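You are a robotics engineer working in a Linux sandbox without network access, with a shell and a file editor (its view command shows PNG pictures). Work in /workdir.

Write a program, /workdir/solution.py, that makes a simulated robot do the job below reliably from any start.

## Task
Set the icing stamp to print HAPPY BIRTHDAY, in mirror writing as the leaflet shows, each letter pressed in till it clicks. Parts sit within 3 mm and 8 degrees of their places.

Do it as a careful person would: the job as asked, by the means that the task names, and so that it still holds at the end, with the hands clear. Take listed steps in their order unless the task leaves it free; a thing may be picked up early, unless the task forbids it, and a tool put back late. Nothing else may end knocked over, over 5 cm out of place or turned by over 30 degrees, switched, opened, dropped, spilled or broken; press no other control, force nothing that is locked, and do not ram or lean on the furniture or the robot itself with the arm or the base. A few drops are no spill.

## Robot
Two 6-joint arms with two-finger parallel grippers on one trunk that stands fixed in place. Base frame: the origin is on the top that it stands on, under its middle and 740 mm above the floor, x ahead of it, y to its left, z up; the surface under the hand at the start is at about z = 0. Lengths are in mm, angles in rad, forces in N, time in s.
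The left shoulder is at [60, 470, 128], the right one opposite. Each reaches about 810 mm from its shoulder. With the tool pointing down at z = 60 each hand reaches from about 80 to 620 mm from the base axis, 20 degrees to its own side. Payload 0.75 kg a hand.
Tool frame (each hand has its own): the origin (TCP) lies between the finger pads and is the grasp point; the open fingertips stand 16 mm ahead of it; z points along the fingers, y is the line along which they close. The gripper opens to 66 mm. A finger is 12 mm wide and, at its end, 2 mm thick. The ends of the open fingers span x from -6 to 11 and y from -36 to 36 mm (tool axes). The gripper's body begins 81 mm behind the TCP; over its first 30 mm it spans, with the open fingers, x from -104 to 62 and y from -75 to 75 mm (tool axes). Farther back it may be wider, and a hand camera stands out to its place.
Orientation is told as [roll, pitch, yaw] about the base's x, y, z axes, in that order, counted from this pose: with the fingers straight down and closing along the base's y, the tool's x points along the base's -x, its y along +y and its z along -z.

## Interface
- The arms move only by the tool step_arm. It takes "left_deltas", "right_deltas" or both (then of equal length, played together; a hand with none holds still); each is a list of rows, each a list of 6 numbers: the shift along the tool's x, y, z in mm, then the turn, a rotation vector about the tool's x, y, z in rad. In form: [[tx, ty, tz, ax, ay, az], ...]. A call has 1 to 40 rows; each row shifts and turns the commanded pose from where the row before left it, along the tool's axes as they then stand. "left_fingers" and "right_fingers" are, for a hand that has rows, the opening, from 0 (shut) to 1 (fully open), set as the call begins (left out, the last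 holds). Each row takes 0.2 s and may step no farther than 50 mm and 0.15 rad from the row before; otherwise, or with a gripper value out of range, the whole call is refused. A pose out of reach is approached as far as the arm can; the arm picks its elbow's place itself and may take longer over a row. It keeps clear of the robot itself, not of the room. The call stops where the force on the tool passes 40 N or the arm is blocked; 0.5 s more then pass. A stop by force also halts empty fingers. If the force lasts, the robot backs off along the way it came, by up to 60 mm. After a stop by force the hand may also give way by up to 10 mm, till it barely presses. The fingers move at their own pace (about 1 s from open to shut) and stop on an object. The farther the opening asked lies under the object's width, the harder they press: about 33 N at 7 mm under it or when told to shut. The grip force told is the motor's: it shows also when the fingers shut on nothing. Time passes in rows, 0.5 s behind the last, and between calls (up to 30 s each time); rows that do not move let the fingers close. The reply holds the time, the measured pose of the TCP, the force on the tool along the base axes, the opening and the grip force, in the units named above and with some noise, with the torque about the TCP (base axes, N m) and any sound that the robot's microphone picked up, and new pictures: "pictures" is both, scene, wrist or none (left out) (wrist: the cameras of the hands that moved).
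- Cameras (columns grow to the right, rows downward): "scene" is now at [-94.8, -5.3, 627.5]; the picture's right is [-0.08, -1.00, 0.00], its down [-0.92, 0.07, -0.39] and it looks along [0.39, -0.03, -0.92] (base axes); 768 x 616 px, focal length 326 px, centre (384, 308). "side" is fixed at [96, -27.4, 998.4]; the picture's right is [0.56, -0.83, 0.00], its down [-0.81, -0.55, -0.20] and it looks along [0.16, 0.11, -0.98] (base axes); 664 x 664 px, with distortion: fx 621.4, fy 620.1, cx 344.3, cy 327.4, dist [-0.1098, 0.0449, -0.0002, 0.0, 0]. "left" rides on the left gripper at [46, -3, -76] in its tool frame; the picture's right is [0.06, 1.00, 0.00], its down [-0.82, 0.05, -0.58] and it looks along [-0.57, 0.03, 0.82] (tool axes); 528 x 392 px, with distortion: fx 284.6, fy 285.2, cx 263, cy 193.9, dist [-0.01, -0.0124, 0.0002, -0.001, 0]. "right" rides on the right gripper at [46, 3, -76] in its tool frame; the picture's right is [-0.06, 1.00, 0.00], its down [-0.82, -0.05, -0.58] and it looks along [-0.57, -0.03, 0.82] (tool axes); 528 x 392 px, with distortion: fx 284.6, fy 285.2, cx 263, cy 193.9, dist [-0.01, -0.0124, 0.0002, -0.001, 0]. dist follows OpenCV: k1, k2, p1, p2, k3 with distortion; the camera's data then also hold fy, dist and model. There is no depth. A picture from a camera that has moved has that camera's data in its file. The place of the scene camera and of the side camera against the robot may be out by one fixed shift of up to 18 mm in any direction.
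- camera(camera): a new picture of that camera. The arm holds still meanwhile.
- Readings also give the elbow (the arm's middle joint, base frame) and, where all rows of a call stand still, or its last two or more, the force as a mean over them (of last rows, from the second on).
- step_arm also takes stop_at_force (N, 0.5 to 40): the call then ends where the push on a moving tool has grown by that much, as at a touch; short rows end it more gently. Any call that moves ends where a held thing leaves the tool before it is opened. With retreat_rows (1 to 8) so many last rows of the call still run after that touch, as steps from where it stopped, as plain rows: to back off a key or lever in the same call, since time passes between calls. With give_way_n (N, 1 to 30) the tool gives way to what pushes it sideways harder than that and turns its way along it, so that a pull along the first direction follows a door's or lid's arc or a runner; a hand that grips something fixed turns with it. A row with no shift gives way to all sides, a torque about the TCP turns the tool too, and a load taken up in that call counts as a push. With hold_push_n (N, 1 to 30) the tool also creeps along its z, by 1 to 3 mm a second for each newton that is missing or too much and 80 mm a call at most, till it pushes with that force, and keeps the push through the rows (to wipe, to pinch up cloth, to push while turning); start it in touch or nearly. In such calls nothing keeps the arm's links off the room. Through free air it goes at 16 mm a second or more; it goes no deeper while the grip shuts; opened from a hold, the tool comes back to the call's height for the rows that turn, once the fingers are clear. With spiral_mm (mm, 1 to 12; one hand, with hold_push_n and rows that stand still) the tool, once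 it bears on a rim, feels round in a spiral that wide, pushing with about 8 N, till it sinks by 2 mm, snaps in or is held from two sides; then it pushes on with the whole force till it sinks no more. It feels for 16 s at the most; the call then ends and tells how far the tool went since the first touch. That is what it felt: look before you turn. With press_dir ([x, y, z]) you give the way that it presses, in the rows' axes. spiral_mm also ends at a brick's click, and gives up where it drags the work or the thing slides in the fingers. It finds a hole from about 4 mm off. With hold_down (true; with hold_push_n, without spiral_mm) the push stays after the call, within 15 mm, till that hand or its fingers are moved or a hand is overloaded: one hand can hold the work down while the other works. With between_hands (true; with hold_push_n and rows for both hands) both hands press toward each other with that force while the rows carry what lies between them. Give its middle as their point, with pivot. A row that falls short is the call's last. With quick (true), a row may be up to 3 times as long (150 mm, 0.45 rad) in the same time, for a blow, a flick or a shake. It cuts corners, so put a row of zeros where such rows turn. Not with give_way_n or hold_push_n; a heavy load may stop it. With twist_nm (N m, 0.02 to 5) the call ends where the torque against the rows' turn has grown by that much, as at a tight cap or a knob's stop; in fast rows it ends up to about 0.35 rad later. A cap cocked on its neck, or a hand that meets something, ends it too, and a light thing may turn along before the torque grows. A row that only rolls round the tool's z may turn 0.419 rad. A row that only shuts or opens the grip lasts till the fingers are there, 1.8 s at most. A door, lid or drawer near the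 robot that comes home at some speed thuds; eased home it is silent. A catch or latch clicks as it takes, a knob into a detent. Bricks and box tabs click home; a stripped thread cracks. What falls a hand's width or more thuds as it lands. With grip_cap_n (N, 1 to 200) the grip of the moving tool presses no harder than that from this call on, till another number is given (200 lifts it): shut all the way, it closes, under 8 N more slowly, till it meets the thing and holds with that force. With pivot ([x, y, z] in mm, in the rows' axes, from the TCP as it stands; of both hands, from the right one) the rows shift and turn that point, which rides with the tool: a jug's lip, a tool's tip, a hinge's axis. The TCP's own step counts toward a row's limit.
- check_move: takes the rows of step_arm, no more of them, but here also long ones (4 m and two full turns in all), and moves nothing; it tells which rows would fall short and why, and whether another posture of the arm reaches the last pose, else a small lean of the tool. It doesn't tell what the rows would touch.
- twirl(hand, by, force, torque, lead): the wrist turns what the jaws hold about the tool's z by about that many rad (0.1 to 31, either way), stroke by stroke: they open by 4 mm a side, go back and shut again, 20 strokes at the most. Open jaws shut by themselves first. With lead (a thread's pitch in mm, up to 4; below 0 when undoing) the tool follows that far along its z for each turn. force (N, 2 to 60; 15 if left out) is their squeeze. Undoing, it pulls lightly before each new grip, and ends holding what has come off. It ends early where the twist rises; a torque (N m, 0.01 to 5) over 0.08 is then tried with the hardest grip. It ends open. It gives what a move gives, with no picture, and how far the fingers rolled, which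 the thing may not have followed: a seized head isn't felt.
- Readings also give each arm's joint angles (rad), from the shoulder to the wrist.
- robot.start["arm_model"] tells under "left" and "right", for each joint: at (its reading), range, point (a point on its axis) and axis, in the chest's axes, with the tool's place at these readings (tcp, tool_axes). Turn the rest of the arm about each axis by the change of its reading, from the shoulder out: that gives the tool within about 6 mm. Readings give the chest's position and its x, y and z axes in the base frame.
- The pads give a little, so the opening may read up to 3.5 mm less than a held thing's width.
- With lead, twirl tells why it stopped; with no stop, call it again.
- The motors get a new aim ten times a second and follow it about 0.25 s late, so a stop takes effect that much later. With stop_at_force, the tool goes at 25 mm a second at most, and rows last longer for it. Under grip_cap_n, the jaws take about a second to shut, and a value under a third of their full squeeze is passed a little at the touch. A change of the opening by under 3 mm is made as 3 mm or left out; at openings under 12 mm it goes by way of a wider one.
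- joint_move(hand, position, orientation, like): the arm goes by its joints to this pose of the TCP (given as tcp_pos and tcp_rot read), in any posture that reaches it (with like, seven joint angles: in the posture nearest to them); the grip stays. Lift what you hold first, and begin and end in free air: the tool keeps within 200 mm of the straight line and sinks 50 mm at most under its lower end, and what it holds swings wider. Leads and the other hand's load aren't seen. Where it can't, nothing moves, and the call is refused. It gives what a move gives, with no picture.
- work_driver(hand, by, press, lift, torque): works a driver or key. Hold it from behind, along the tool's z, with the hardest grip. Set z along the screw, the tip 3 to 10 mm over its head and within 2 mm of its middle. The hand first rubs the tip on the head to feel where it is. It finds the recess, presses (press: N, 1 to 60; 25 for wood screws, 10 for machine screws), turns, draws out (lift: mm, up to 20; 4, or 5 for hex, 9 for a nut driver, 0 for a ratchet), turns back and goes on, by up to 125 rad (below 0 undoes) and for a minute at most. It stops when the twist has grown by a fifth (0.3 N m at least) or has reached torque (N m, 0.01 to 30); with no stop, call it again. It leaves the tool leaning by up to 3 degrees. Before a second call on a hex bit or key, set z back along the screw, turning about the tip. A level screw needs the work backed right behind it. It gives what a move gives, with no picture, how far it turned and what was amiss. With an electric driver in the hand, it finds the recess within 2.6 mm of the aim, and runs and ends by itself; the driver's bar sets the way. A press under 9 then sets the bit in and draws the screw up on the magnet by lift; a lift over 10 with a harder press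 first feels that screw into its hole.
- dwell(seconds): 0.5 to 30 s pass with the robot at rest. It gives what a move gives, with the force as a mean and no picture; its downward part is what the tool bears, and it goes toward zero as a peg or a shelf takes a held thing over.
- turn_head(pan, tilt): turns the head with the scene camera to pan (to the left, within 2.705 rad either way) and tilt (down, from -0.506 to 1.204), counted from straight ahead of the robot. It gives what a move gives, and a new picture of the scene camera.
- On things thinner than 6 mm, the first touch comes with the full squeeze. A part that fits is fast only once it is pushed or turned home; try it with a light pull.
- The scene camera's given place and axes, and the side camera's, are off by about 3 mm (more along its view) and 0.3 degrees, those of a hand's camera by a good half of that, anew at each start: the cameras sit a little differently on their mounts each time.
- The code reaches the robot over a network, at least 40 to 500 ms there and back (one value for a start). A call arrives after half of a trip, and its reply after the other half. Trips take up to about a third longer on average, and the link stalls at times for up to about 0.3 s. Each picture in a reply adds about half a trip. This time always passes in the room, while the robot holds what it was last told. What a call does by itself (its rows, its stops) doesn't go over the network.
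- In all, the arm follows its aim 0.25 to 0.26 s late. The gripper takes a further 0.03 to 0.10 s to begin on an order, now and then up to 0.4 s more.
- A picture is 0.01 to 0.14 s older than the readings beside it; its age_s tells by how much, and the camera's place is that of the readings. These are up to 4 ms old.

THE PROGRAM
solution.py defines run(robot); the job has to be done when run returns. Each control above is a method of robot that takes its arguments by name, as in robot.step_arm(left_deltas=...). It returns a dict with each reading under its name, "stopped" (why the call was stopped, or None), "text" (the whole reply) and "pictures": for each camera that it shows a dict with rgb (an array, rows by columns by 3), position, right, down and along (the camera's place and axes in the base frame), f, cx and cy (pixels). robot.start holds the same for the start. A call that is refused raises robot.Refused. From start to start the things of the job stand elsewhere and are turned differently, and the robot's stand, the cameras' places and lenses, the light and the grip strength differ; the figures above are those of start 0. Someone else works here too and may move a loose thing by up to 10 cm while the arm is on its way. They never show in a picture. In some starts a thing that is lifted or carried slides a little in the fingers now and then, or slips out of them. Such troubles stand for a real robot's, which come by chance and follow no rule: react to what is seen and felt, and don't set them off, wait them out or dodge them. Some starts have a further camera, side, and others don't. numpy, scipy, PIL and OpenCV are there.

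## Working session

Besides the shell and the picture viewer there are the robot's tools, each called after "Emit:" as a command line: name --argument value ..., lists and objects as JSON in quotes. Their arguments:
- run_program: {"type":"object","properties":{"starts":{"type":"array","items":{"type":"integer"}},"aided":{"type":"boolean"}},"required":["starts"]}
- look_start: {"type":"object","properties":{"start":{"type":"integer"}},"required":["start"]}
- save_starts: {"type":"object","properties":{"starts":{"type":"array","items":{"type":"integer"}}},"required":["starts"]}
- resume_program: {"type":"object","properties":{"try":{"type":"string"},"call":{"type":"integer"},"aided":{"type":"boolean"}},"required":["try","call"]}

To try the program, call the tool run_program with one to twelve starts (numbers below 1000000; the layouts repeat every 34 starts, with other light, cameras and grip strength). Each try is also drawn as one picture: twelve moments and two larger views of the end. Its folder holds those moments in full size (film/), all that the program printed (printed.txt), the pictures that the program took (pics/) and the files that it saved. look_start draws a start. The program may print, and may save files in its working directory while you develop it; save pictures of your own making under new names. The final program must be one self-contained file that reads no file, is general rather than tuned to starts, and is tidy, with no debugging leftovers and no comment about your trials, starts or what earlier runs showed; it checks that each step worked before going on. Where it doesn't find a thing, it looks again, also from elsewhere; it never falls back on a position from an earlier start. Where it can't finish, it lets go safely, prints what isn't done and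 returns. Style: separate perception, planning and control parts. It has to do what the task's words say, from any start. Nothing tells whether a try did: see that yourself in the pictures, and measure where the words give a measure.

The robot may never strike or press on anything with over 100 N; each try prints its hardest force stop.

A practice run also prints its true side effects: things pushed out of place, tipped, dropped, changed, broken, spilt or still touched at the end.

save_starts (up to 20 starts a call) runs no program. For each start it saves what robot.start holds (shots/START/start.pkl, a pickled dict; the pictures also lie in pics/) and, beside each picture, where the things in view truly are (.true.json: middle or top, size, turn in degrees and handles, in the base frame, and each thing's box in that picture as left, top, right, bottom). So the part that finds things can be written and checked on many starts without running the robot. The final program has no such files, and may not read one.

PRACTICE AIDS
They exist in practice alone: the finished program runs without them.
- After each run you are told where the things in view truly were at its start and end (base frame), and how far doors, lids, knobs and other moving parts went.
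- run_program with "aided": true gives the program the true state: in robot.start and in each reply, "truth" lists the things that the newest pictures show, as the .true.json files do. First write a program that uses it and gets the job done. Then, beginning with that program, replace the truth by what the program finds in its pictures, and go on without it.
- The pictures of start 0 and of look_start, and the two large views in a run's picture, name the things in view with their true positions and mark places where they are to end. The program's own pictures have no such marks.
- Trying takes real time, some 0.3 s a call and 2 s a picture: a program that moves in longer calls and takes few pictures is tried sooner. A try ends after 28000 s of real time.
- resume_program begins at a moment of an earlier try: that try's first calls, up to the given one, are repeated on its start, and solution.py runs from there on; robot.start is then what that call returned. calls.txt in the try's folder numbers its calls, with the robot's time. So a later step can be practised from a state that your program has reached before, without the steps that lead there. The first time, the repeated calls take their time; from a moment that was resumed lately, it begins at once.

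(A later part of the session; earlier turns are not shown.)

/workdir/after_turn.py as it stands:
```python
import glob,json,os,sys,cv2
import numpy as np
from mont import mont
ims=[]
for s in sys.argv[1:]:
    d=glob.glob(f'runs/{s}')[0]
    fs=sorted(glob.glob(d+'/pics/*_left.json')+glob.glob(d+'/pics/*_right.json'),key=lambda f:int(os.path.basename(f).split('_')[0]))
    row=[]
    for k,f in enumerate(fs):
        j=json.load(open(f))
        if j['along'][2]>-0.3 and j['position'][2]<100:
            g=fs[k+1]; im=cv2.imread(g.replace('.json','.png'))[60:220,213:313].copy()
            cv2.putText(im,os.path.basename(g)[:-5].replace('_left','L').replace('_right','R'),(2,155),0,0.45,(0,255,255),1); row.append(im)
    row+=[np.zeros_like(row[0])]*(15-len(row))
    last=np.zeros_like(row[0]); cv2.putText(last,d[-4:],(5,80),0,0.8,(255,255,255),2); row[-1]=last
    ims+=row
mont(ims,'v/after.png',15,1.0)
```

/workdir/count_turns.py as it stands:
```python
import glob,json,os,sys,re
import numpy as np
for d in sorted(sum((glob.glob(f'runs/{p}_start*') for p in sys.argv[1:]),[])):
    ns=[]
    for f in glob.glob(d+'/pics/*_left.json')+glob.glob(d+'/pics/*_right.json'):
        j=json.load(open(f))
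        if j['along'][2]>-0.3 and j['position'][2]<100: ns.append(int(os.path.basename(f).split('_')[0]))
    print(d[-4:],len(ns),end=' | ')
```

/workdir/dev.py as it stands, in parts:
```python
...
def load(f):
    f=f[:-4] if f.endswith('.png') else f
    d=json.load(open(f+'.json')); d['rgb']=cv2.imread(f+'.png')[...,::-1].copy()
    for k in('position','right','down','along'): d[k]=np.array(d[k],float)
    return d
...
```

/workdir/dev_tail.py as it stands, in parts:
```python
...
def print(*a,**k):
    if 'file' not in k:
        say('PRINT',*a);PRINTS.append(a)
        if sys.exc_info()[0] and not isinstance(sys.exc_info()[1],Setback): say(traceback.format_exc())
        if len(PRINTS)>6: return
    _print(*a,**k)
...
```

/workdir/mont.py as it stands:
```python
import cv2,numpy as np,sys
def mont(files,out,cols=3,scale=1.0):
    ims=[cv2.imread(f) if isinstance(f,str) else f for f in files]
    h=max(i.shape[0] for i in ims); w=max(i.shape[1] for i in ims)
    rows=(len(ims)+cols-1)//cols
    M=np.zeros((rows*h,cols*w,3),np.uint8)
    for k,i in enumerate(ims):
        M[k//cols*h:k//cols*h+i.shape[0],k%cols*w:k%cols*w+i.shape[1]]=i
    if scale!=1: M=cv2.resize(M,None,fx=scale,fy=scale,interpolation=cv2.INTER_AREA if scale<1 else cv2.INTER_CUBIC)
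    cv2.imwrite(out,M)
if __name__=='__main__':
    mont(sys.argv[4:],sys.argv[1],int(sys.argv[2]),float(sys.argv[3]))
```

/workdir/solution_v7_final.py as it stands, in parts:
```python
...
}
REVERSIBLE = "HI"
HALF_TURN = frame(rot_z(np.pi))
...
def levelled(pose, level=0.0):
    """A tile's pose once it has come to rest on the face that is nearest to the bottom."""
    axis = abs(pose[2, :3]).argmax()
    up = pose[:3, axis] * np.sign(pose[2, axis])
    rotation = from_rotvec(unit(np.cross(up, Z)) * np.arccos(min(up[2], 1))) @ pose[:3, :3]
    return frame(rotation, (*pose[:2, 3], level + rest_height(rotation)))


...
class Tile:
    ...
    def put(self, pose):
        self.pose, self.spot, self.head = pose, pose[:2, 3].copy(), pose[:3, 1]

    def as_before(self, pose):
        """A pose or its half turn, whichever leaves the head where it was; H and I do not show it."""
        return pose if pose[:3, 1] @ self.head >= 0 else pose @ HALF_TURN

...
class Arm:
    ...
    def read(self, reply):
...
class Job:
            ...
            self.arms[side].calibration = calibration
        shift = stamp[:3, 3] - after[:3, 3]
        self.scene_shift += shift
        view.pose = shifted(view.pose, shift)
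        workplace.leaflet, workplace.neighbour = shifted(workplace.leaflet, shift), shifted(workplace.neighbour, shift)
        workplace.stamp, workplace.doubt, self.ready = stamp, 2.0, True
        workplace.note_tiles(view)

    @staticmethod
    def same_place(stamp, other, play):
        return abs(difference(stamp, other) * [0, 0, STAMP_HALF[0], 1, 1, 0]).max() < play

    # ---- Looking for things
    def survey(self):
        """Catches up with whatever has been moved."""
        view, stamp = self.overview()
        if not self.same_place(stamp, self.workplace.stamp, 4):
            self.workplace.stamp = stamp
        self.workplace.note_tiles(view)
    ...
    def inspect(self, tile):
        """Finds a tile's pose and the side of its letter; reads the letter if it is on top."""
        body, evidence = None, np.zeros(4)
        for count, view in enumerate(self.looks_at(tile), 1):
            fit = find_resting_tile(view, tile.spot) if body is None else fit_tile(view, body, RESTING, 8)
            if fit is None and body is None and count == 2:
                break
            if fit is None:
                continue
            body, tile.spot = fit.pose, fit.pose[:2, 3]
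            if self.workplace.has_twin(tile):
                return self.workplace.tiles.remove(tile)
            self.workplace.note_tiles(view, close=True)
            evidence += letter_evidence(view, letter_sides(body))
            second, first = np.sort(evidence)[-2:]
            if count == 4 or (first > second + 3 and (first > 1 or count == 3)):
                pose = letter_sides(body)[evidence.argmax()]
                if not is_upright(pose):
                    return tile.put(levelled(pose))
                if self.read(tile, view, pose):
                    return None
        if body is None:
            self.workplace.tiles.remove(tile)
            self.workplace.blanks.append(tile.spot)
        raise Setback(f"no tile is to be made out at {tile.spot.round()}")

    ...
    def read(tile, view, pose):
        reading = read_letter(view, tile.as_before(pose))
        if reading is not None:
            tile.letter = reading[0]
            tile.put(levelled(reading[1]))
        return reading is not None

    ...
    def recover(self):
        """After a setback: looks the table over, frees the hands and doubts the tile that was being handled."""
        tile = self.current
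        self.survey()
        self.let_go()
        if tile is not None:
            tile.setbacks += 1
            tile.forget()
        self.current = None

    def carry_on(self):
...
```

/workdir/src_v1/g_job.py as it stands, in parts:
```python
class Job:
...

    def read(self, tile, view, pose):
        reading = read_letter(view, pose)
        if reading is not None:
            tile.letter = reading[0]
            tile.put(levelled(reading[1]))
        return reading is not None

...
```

View /workdir/v/after.png

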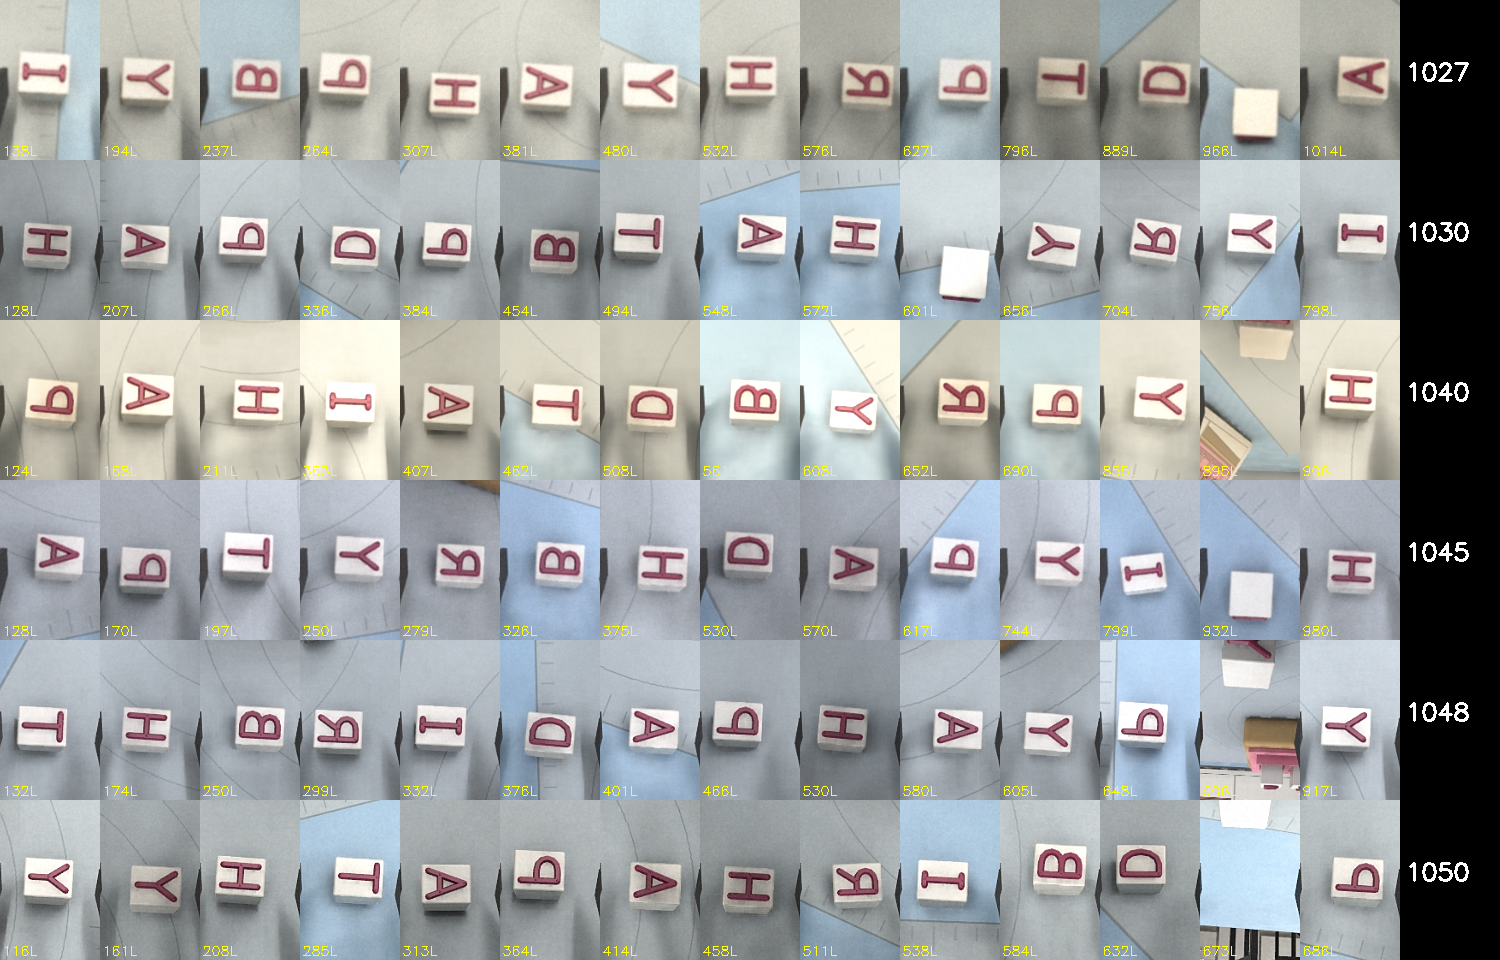

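```bash
cd /workdir; python - <<'E'
p='src/g_job.py'
s=open(p).read()
a="                    return tile.put(levelled(pose))\n"
assert s.count(a)==1
s=s.replace(a,"                    return tile.put(levelled(tile.as_before(pose)))\n")
open(p,'w').write(s)
E
python build.py; diff solution.py solution_v7_final.py; cp -r src src_v8; python -c "import solution"; md5sum solution.py
```

```text
1835c1835
<                     return tile.put(levelled(tile.as_before(pose)))
---
>                     return tile.put(levelled(pose))
10827af9083ef947a39a5eb792c0e4fd  solution.py
```

Emit:
run_program --starts '[1045,1027,1030]'

```text
start 1045: the program ran to its end; ended at 1833 s after 1053 calls; force stops 0; side effects: none; picture: runs/033_start1045/film.png
truly, at the start (base frame, mm): icing stamp middle [323.0, 165.0, 17.0], turned -90.0 degrees; h-letter tile middle [400.0, -26.0, 8.0], turned -52.0 degrees; a-letter tile middle [204.0, 389.0, 8.0], turned -85.0 degrees; p-letter tile middle [121.0, 44.0, 8.0], turned 176.0 degrees; p-letter tile middle [414.0, 275.0, 8.0], turned 44.0 degrees; y-letter tile middle [269.0, -78.0, 8.0], turned -180.0 degrees; b-letter tile middle [135.0, 108.0, 8.0], turned 42.0 degrees; i-letter tile middle [108.0, -23.0, 8.0], turned 54.0 degrees; r-letter tile middle [230.0, 292.0, 8.0], turned -166.0 degrees; t-letter tile middle [448.0, 92.0, 8.0], turned 67.0 degrees; h-letter tile middle [140.0, -120.0, 8.0], turned 71.0 degrees; d-letter tile middle [247.0, 400.0, 8.0], turned -60.0 degrees; a-letter tile middle [206.0, 195.0, 8.0], turned -45.0 degrees; y-letter tile middle [308.0, 21.0, 8.0], turned -77.0 degrees; roller handle middle [335.0, -460.0, 103.0], turned -90.0 degrees; leaflet middle [589.0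, -460.0, 133.0], turned -90.0 degrees
truly, at the end (base frame, mm): icing stamp middle [319.0, 170.0, 17.0], turned -90.0 degrees; h-letter tile middle [343.0, 124.0, 37.0], turned -90.0 degrees; a-letter tile middle [295.0, 227.0, 37.0], turned -90.0 degrees; p-letter tile middle [343.0, 193.0, 37.0], turned -90.0 degrees; p-letter tile middle [343.0, 170.0, 37.0], turned -90.0 degrees; y-letter tile middle [295.0, 250.0, 37.0], turned -90.0 degrees; b-letter tile middle [295.0, 89.0, 37.0], turned -90.0 degrees; i-letter tile middle [295.0, 112.0, 37.0], turned -90.0 degrees; r-letter tile middle [295.0, 135.0, 37.0], turned -90.0 degrees; t-letter tile middle [295.0, 158.0, 37.0], turned -89.0 degrees; h-letter tile middle [295.0, 181.0, 37.0], turned -90.0 degrees; d-letter tile middle [295.0, 204.0, 37.0], turned -89.0 degrees; a-letter tile middle [343.0, 147.0, 37.0], turned -90.0 degrees; y-letter tile middle [343.0, 216.0, 37.0], turned -90.0 degrees; roller handle middle [335.0, -460.0, 103.0], turned -90.0 degrees; e-letter tile middle [288.0, 354.0, 11.0], turned 85.0 degrees
Done: every letter of HAPPY BIRTHDAY has clicked into its socket.

start 1027: the program ran to its end; ended at 1576 s after 1006 calls; force stops 0; side effects: none; picture: runs/033_start1027/film.png
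truly, at the start (base frame, mm): icing stamp middle [250.0, 120.0, 17.0], turned 176.0 degrees; h-letter tile middle [389.0, 162.0, 8.0], turned -4.0 degrees; a-letter tile middle [564.0, 387.0, 8.0], turned 94.0 degrees; p-letter tile middle [303.0, -126.0, 8.0], turned 111.0 degrees; p-letter tile middle [299.0, 246.0, 8.0], turned -112.0 degrees; y-letter tile middle [275.0, -75.0, 8.0], turned -43.0 degrees; b-letter tile middle [151.0, 28.0, 8.0], turned 99.0 degrees; i-letter tile middle [235.0, 242.0, 8.0], turned 63.0 degrees; r-letter tile middle [415.0, 271.0, 8.0], turned -97.0 degrees; t-letter tile middle [388.0, 343.0, 8.0], turned -104.0 degrees; h-letter tile middle [450.0, 82.0, 8.0], turned -163.0 degrees; d-letter tile middle [320.0, 434.0, 8.0], turned 75.0 degrees; a-letter tile middle [381.0, 31.0, 8.0], turned -130.0 degrees; y-letter tile middle [344.0, 202.0, 8.0], turned -157.0 degrees; v-letter tile middle [277.0, 0.0, 11.0], turned 93.0 degrees; l-letter tile middle [404.0, -54.0, 11.0], turned -97.0 degrees
truly, at the end (base frame, mm): icing stamp middle [253.0, 119.0, 17.0], turned 175.0 degrees; h-letter tile middle [205.0, 98.0, 37.0], turned 174.0 degrees; a-letter tile middle [312.0, 138.0, 37.0], turned 174.0 degrees; p-letter tile middle [274.0, 93.0, 37.0], turned 175.0 degrees; p-letter tile middle [251.0, 95.0, 37.0], turned 174.0 degrees; y-letter tile middle [297.0, 91.0, 37.0], turned 175.0 degrees; b-letter tile middle [174.0, 149.0, 37.0], turned 174.0 degrees; i-letter tile middle [197.0, 147.0, 37.0], turned 174.0 degrees; r-letter tile middle [220.0, 145.0, 37.0], turned 174.0 degrees; t-letter tile middle [243.0, 143.0, 37.0], turned 174.0 degrees; h-letter tile middle [266.0, 141.0, 37.0], turned -6.0 degrees;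 d-letter tile middle [289.0, 140.0, 37.0], turned 175.0 degrees; a-letter tile middle [228.0, 96.0, 37.0], turned 175.0 degrees; y-letter tile middle [335.0, 136.0, 37.0], turned 176.0 degrees; roller handle middle [385.0, -460.0, 103.0], turned -90.0 degrees; e-letter tile middle [338.0, 354.0, 11.0], turned 85.0 degrees
Setback: a tile is not where it was.
Setback: no tile is to be made out at [426. 145.].
Done: every letter of HAPPY BIRTHDAY has clicked into its socket.

start 1030: the program ran to its end; ended at 1389 s after 932 calls; force stops 0; side effects: none; picture: runs/033_start1030/film.png
truly, at the start (base frame, mm): icing stamp middle [255.0, 163.0, 17.0], turned -92.0 degrees; h-letter tile middle [336.0, 175.0, 8.0], turned 77.0 degrees; a-letter tile middle [173.0, 223.0, 8.0], turned -125.0 degrees; p-letter tile middle [332.0, 65.0, 8.0], turned -26.0 degrees; p-letter tile middle [354.0, 252.0, 8.0], turned -10.0 degrees; y-letter tile middle [121.0, -65.0, 8.0], turned -117.0 degrees; b-letter tile middle [252.0, 298.0, 8.0], turned -178.0 degrees; i-letter tile middle [282.0, -139.0, 8.0], turned 18.0 degrees; r-letter tile middle [60.0, 283.0, 8.0], turned -36.0 degrees; t-letter tile middle [355.0, 302.0, 8.0], turned -22.0 degrees; h-letter tile middle [73.0, 139.0, 8.0], turned 142.0 degrees; d-letter tile middle [134.0, 124.0, 8.0], turned -92.0 degrees; a-letter tile middle [144.0, 308.0, 8.0], turned 39.0 degrees; y-letter tile middle [89.0, 8.0, 8.0], turned -110.0 degrees; leaflet middle [539.0, -460.0, 133.0], turned -90.0 degrees; fluted ring middle [342.0, -334.0, 10.0], turned -122.0 degrees
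truly, at the end (base frame, mm): icing stamp middle [254.0, 166.0, 17.0], turned -92.0 degrees; h-letter tile middle [276.0, 119.0, 37.0], turned -92.0 degrees; a-letter tile middle [277.0, 142.0, 37.0], turned -92.0 degrees; p-letter tile middle [278.0, 165.0, 37.0], turned -92.0 degrees; p-letter tile middle [279.0, 188.0, 37.0], turned -93.0 degrees; y-letter tile middle [233.0, 247.0, 37.0], turned -92.0 degrees; b-letter tile middle [227.0, 86.0, 37.0], turned -93.0 degrees; i-letter tile middle [228.0, 109.0, 37.0], turned -92.0 degrees; r-letter tile middle [229.0, 132.0, 37.0], turned -92.0 degrees; t-letter tile middle [230.0, 155.0, 37.0], turned -91.0 degrees; h-letter tile middle [230.0, 178.0, 37.0], turned -92.0 degrees; d-letter tile middle [231.0, 201.0, 37.0], turned -92.0 degrees; a-letter tile middle [232.0, 224.0, 37.0], turned -92.0 degrees; y-letter tile middle [279.0, 211.0, 37.0], turned -92.0 degrees; roller handle middle [285.0, -460.0, 103.0], turned -90.0 degrees; e-letter tile middle [238.0, 354.0, 11.0], turned 85.0 degrees
Setback: no tile is to be made out at [331. 245.].
Setback: the fingers have not closed on the tile alone.
Done: every letter of HAPPY BIRTHDAY has clicked into its socket.
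```

```bash
cd /workdir; python count_turns.py 033; echo; python - <<'E'
import glob,json,os,cv2,numpy as np
d='runs/033_start1027'
fs=sorted(glob.glob(d+'/pics/*.json'),key=lambda f:int(os.path.basename(f).split('_')[0]))
out=[]
for f in fs:
    j=json.load(open(f)); n=os.path.basename(f)[:-5]
    if 'scene' in n or 'side' in n: out.append(n); continue
    p,a=np.array(j['position']),np.array(j['along'])
    R=np.array(j['down']); ray=a+R*(-0.3); 
    q=p+ray*(10-p[2])/ray[2]
    out.append(f"{n.replace('_left','L').replace('_right','R')}({q[0]:.0f},{q[1]:.0f}{'t' if a[2]>-0.3 else ''})")
print(' '.join(out))
E
python after_turn.py 033_start1027 033_start1045 033_start1030
```

```text
1027 13 | 1030 14 | 1045 15 | 
000L(354,226) 000_scene 000_side 000R(330,-24) 006_scene 007_scene 012L(250,129) 017L(263,139) 021L(254,126) 024L(243,106) 029L(272,126) 033L(236,120) 037L(255,128) 040L(268,124) 045L(249,100) 049L(230,115) 058R(263,134) 062R(240,128) 065R(261,130) 069R(267,126) 074R(255,130) 078R(268,118) 083_scene 087L(275,-12) 091L(229,237) 094L(232,246) 101L(234,240) 123L(233,240t) 137L(229,219) 141L(341,199) 145L(331,199) 161L(342,199) 184L(460,239t) 197L(462,182) 201L(147,25) 211L(147,24) 228L(226,37t) 243L(189,19) 247L(208,21) 250L(294,240) 260L(263,246t) 275L(305,240) 278L(293,255) 281L(390,159) 287L(389,159) 306L(435,131t) 320L(400,145) 325L(414,160) 333L(188,97) 337L(191,97) 347L(183,102) 350L(384,18) 358L(379,25) 377L(409,71t) 390L(399,127) 395L(411,143) 402L(213,96) 404L(214,97) 421L(206,98) 427L(294,252) 436L(233,95) 440L(239,93) 450L(230,95) 454L(273,-75) 462L(273,-86) 479L(250,-57t) 492L(214,-64) 495L(452,73) 498L(438,80) 508L(448,77) 529L(429,164t) 541L(425,156) 544L(415,267) 550L(402,290t) 561L(416,258) 565L(422,-72) 568L(308,-126) 576L(301,-133) 599L(376,4t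) 612L(340,-12) 617L(355,-4) 625L(261,92) 628L(261,92) 640L(253,94) 645L(235,-56) 654L(278,87) 657L(286,90) 666L(282,88) 668L(286,89) 677L(277,89) 682L(214,10) 690L(157,143) 692L(163,147) 704L(155,147) 710L(222,232) 719L(182,146) 722L(184,145) 734L(179,146) 740L(405,268) 748L(204,143) 750L(206,144) 759L(198,146) 762L(340,345) 765L(387,335) 769L(383,344) 772L(387,329) 778L(374,304t) 790L(405,356) 795L(409,335) 803L(230,140) 808L(232,140) 817L(222,142) 822L(424,137) 825_scene 828L(425,142) 831L(424,142) 834_scene 837L(327,428) 843L(321,431) 859L(376,365t) 870L(386,410) 873L(580,380) 876L(564,382) 884L(571,389) 905L(519,412t) 918L(502,380) 922_scene 923_scene 924_scene 925_scene 926_scene 929L(279,66) 932L(185,124) 936L(285,144) 939L(234,56) 942L(388,41) 947L(381,50) 957L(249,142) 959L(255,140) 976L(247,141) 981L(385,386) 988L(274,138) 990L(282,139) 999L(272,137) 1004L(520,390) 1011L(300,134) 1015L(300,135) 1030L(291,139) 1036L(460,198) 1045L(323,135) 1047L(328,134) 1053L(323,134) 1055L(327,133) 1064L(321,137)
```

View /workdir/v/after.png

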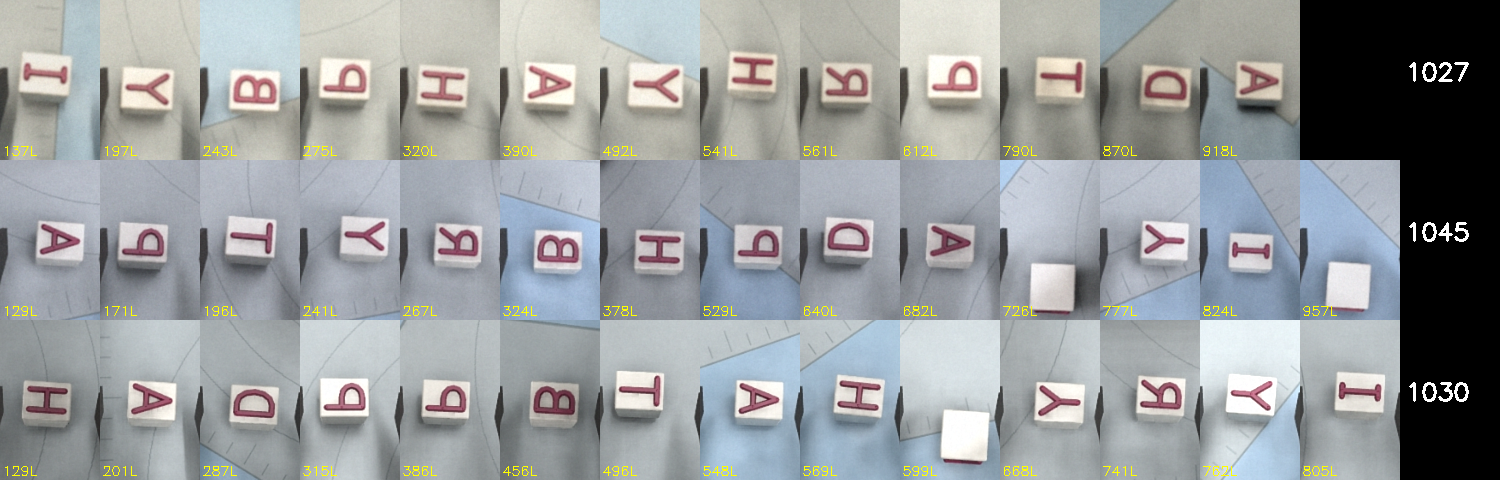

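```bash
cd /workdir; python - <<'E'
import glob,json,os,cv2,numpy as np
from mont import mont
def seq(d,lo,hi,only=None):
    fs=sorted(glob.glob(f'runs/{d}/pics/*_left.json'),key=lambda f:int(os.path.basename(f).split('_')[0]))
    ims=[]
    for f in fs:
        n=int(os.path.basename(f).split('_')[0])
        if lo<=n<=hi and (only is None or n in only):
            j=json.load(open(f)); im=cv2.imread(f.replace('.json','.png'))[0:260,133:393].copy()
            yaw=np.degrees(np.arctan2(j['right'][1],j['right'][0]))
            cv2.putText(im,f"{d[-4:]} {n} yaw{yaw:.0f}",(2,15),0,0.5,(0,120,255),2)
            cv2.putText(im,f"{np.round(j['position']).astype(int)}",(2,252),0,0.5,(0,255,255),2); ims.append(im)
    return (ims+[np.zeros_like(ims[0])]*7)[:7]
ims=seq('033_start1027',500,960,[541,822,828,942,947,957])+seq('033_start1030',570,670)+seq('033_start1045',683,780)
mont(ims,'v/seq.png',7,0.8)
E
```

```text
(no output)
```

View /workdir/v/seq.png

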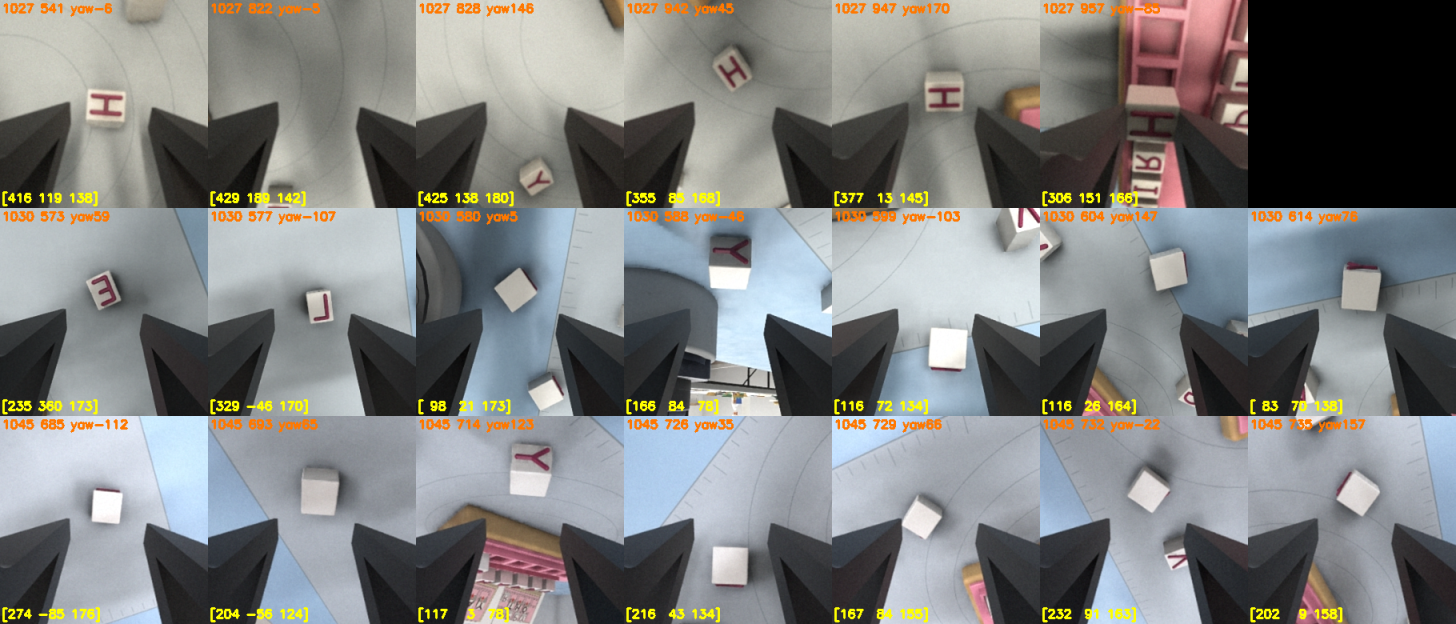

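```bash
cd /workdir; sed -n 1147,1158p solution.py; sed -n 1660,1679p solution.py
```

```text
@dataclass
class Workplace:
    """What is known of the table; `doubt` is how far the furniture may be from where it is thought."""
    stamp: np.ndarray = None
    leaflet: np.ndarray = None
    neighbour: np.ndarray = None
    doubt: float = 20.0
    tiles: list = field(default_factory=list)
    seated: list = field(default_factory=list)
    blanks: list = field(default_factory=list)

    def furniture(self):
class Job:
    """The job from start to end; each step checks its outcome and raises Setback if it is amiss."""
    GAZES = ((0.4, 1.05), (0.0, 1.0), (0.8, 1.05), (0.4, 0.8))
    DEPTH = RIM - FLOOR
    PRESSES = ((18.0, 5.0), (24.0, 4.0), (30.0, 3.0))
    MOST_SETBACKS, MOST_STOPS = 60, 8

    def __init__(self, robot):
        self.robot = robot
        self.arms = {side: Arm(robot, side) for side in ("left", "right")}
        self.workplace = Workplace()
        self.tactics = Tactics({side: arm.planner for side, arm in self.arms.items()}, self.workplace, self.can_reach)
        self.scene_shift = np.zeros(3)
        self.ready = False
        self.parked = set()
        self.current = self.held = None
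        self.searches = 0
        self.faults = {}

    # ---- The arms take turns
```

```bash
cd /workdir; python - <<'E'
def sub(p,a,b):
    s=open(p).read(); assert s.count(a)==1,(p,a); open(p,'w').write(s.replace(a,b))
sub('src/d_plan.py','''    """What is known of the table; `doubt` is how far the furniture may be from where it is thought."""
''','''    """What is known of the table; `doubt` is how far the furniture may be from where it is thought.

    `stray_head` is the way that an H or I faced when it was last lost track of.
    """
''')
sub('src/d_plan.py','''    doubt: float = 20.0
''','''    doubt: float = 20.0
    stray_head: tuple = (0.0, 0.0, 0.0)
''')
sub('src/a_head.py','REVERSIBLE = "HI"','REVERSIBLE = ("H", "I")')
sub('src/g_job.py','''    @staticmethod
    def read(tile, view, pose):
        reading''','''    def read(self, tile, view, pose):
        """Reads the letter of an upright tile and tells whether it was plain."""
        if not any(tile.head):
            tile.head = self.workplace.stray_head
        reading''')
sub('src/g_job.py','''        if tile is not None:
            tile.setbacks += 1
''','''        if tile is not None:
            if tile.letter in REVERSIBLE:
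                self.workplace.stray_head = tile.head
            tile.setbacks += 1
''')
E
python build.py; diff solution.py solution_v7_final.py; python -c "import solution"; awk 'length>120' solution.py | wc -l; python -m pyflakes solution.py 2>&1 | head; grep -n "Workplace(" solution.py; md5sum solution.py
```

```text
124c124
< REVERSIBLE = ("H", "I")
---
> REVERSIBLE = "HI"
1149,1152c1149
<     """What is known of the table; `doubt` is how far the furniture may be from where it is thought.
< 
<     `stray_head` is the way that an H or I faced when it was last lost track of.
<     """
---
>     """What is known of the table; `doubt` is how far the furniture may be from where it is thought."""
1157d1153
<     stray_head: tuple = (0.0, 0.0, 0.0)
1839c1835
<                     return tile.put(levelled(tile.as_before(pose)))
---
>                     return tile.put(levelled(pose))
1847,1850c1843,1844
<     def read(self, tile, view, pose):
<         """Reads the letter of an upright tile and tells whether it was plain."""
<         if not any(tile.head):
<             tile.head = self.workplace.stray_head
---
>     @staticmethod
>     def read(tile, view, pose):
2021,2022d2014
<             if tile.letter in REVERSIBLE:
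<                 self.workplace.stray_head = tile.head
0
python3.13: No module named pyflakes
1674:        self.workplace = Workplace()
669dc2d0b150aa11811a6d6682520707  solution.py
```

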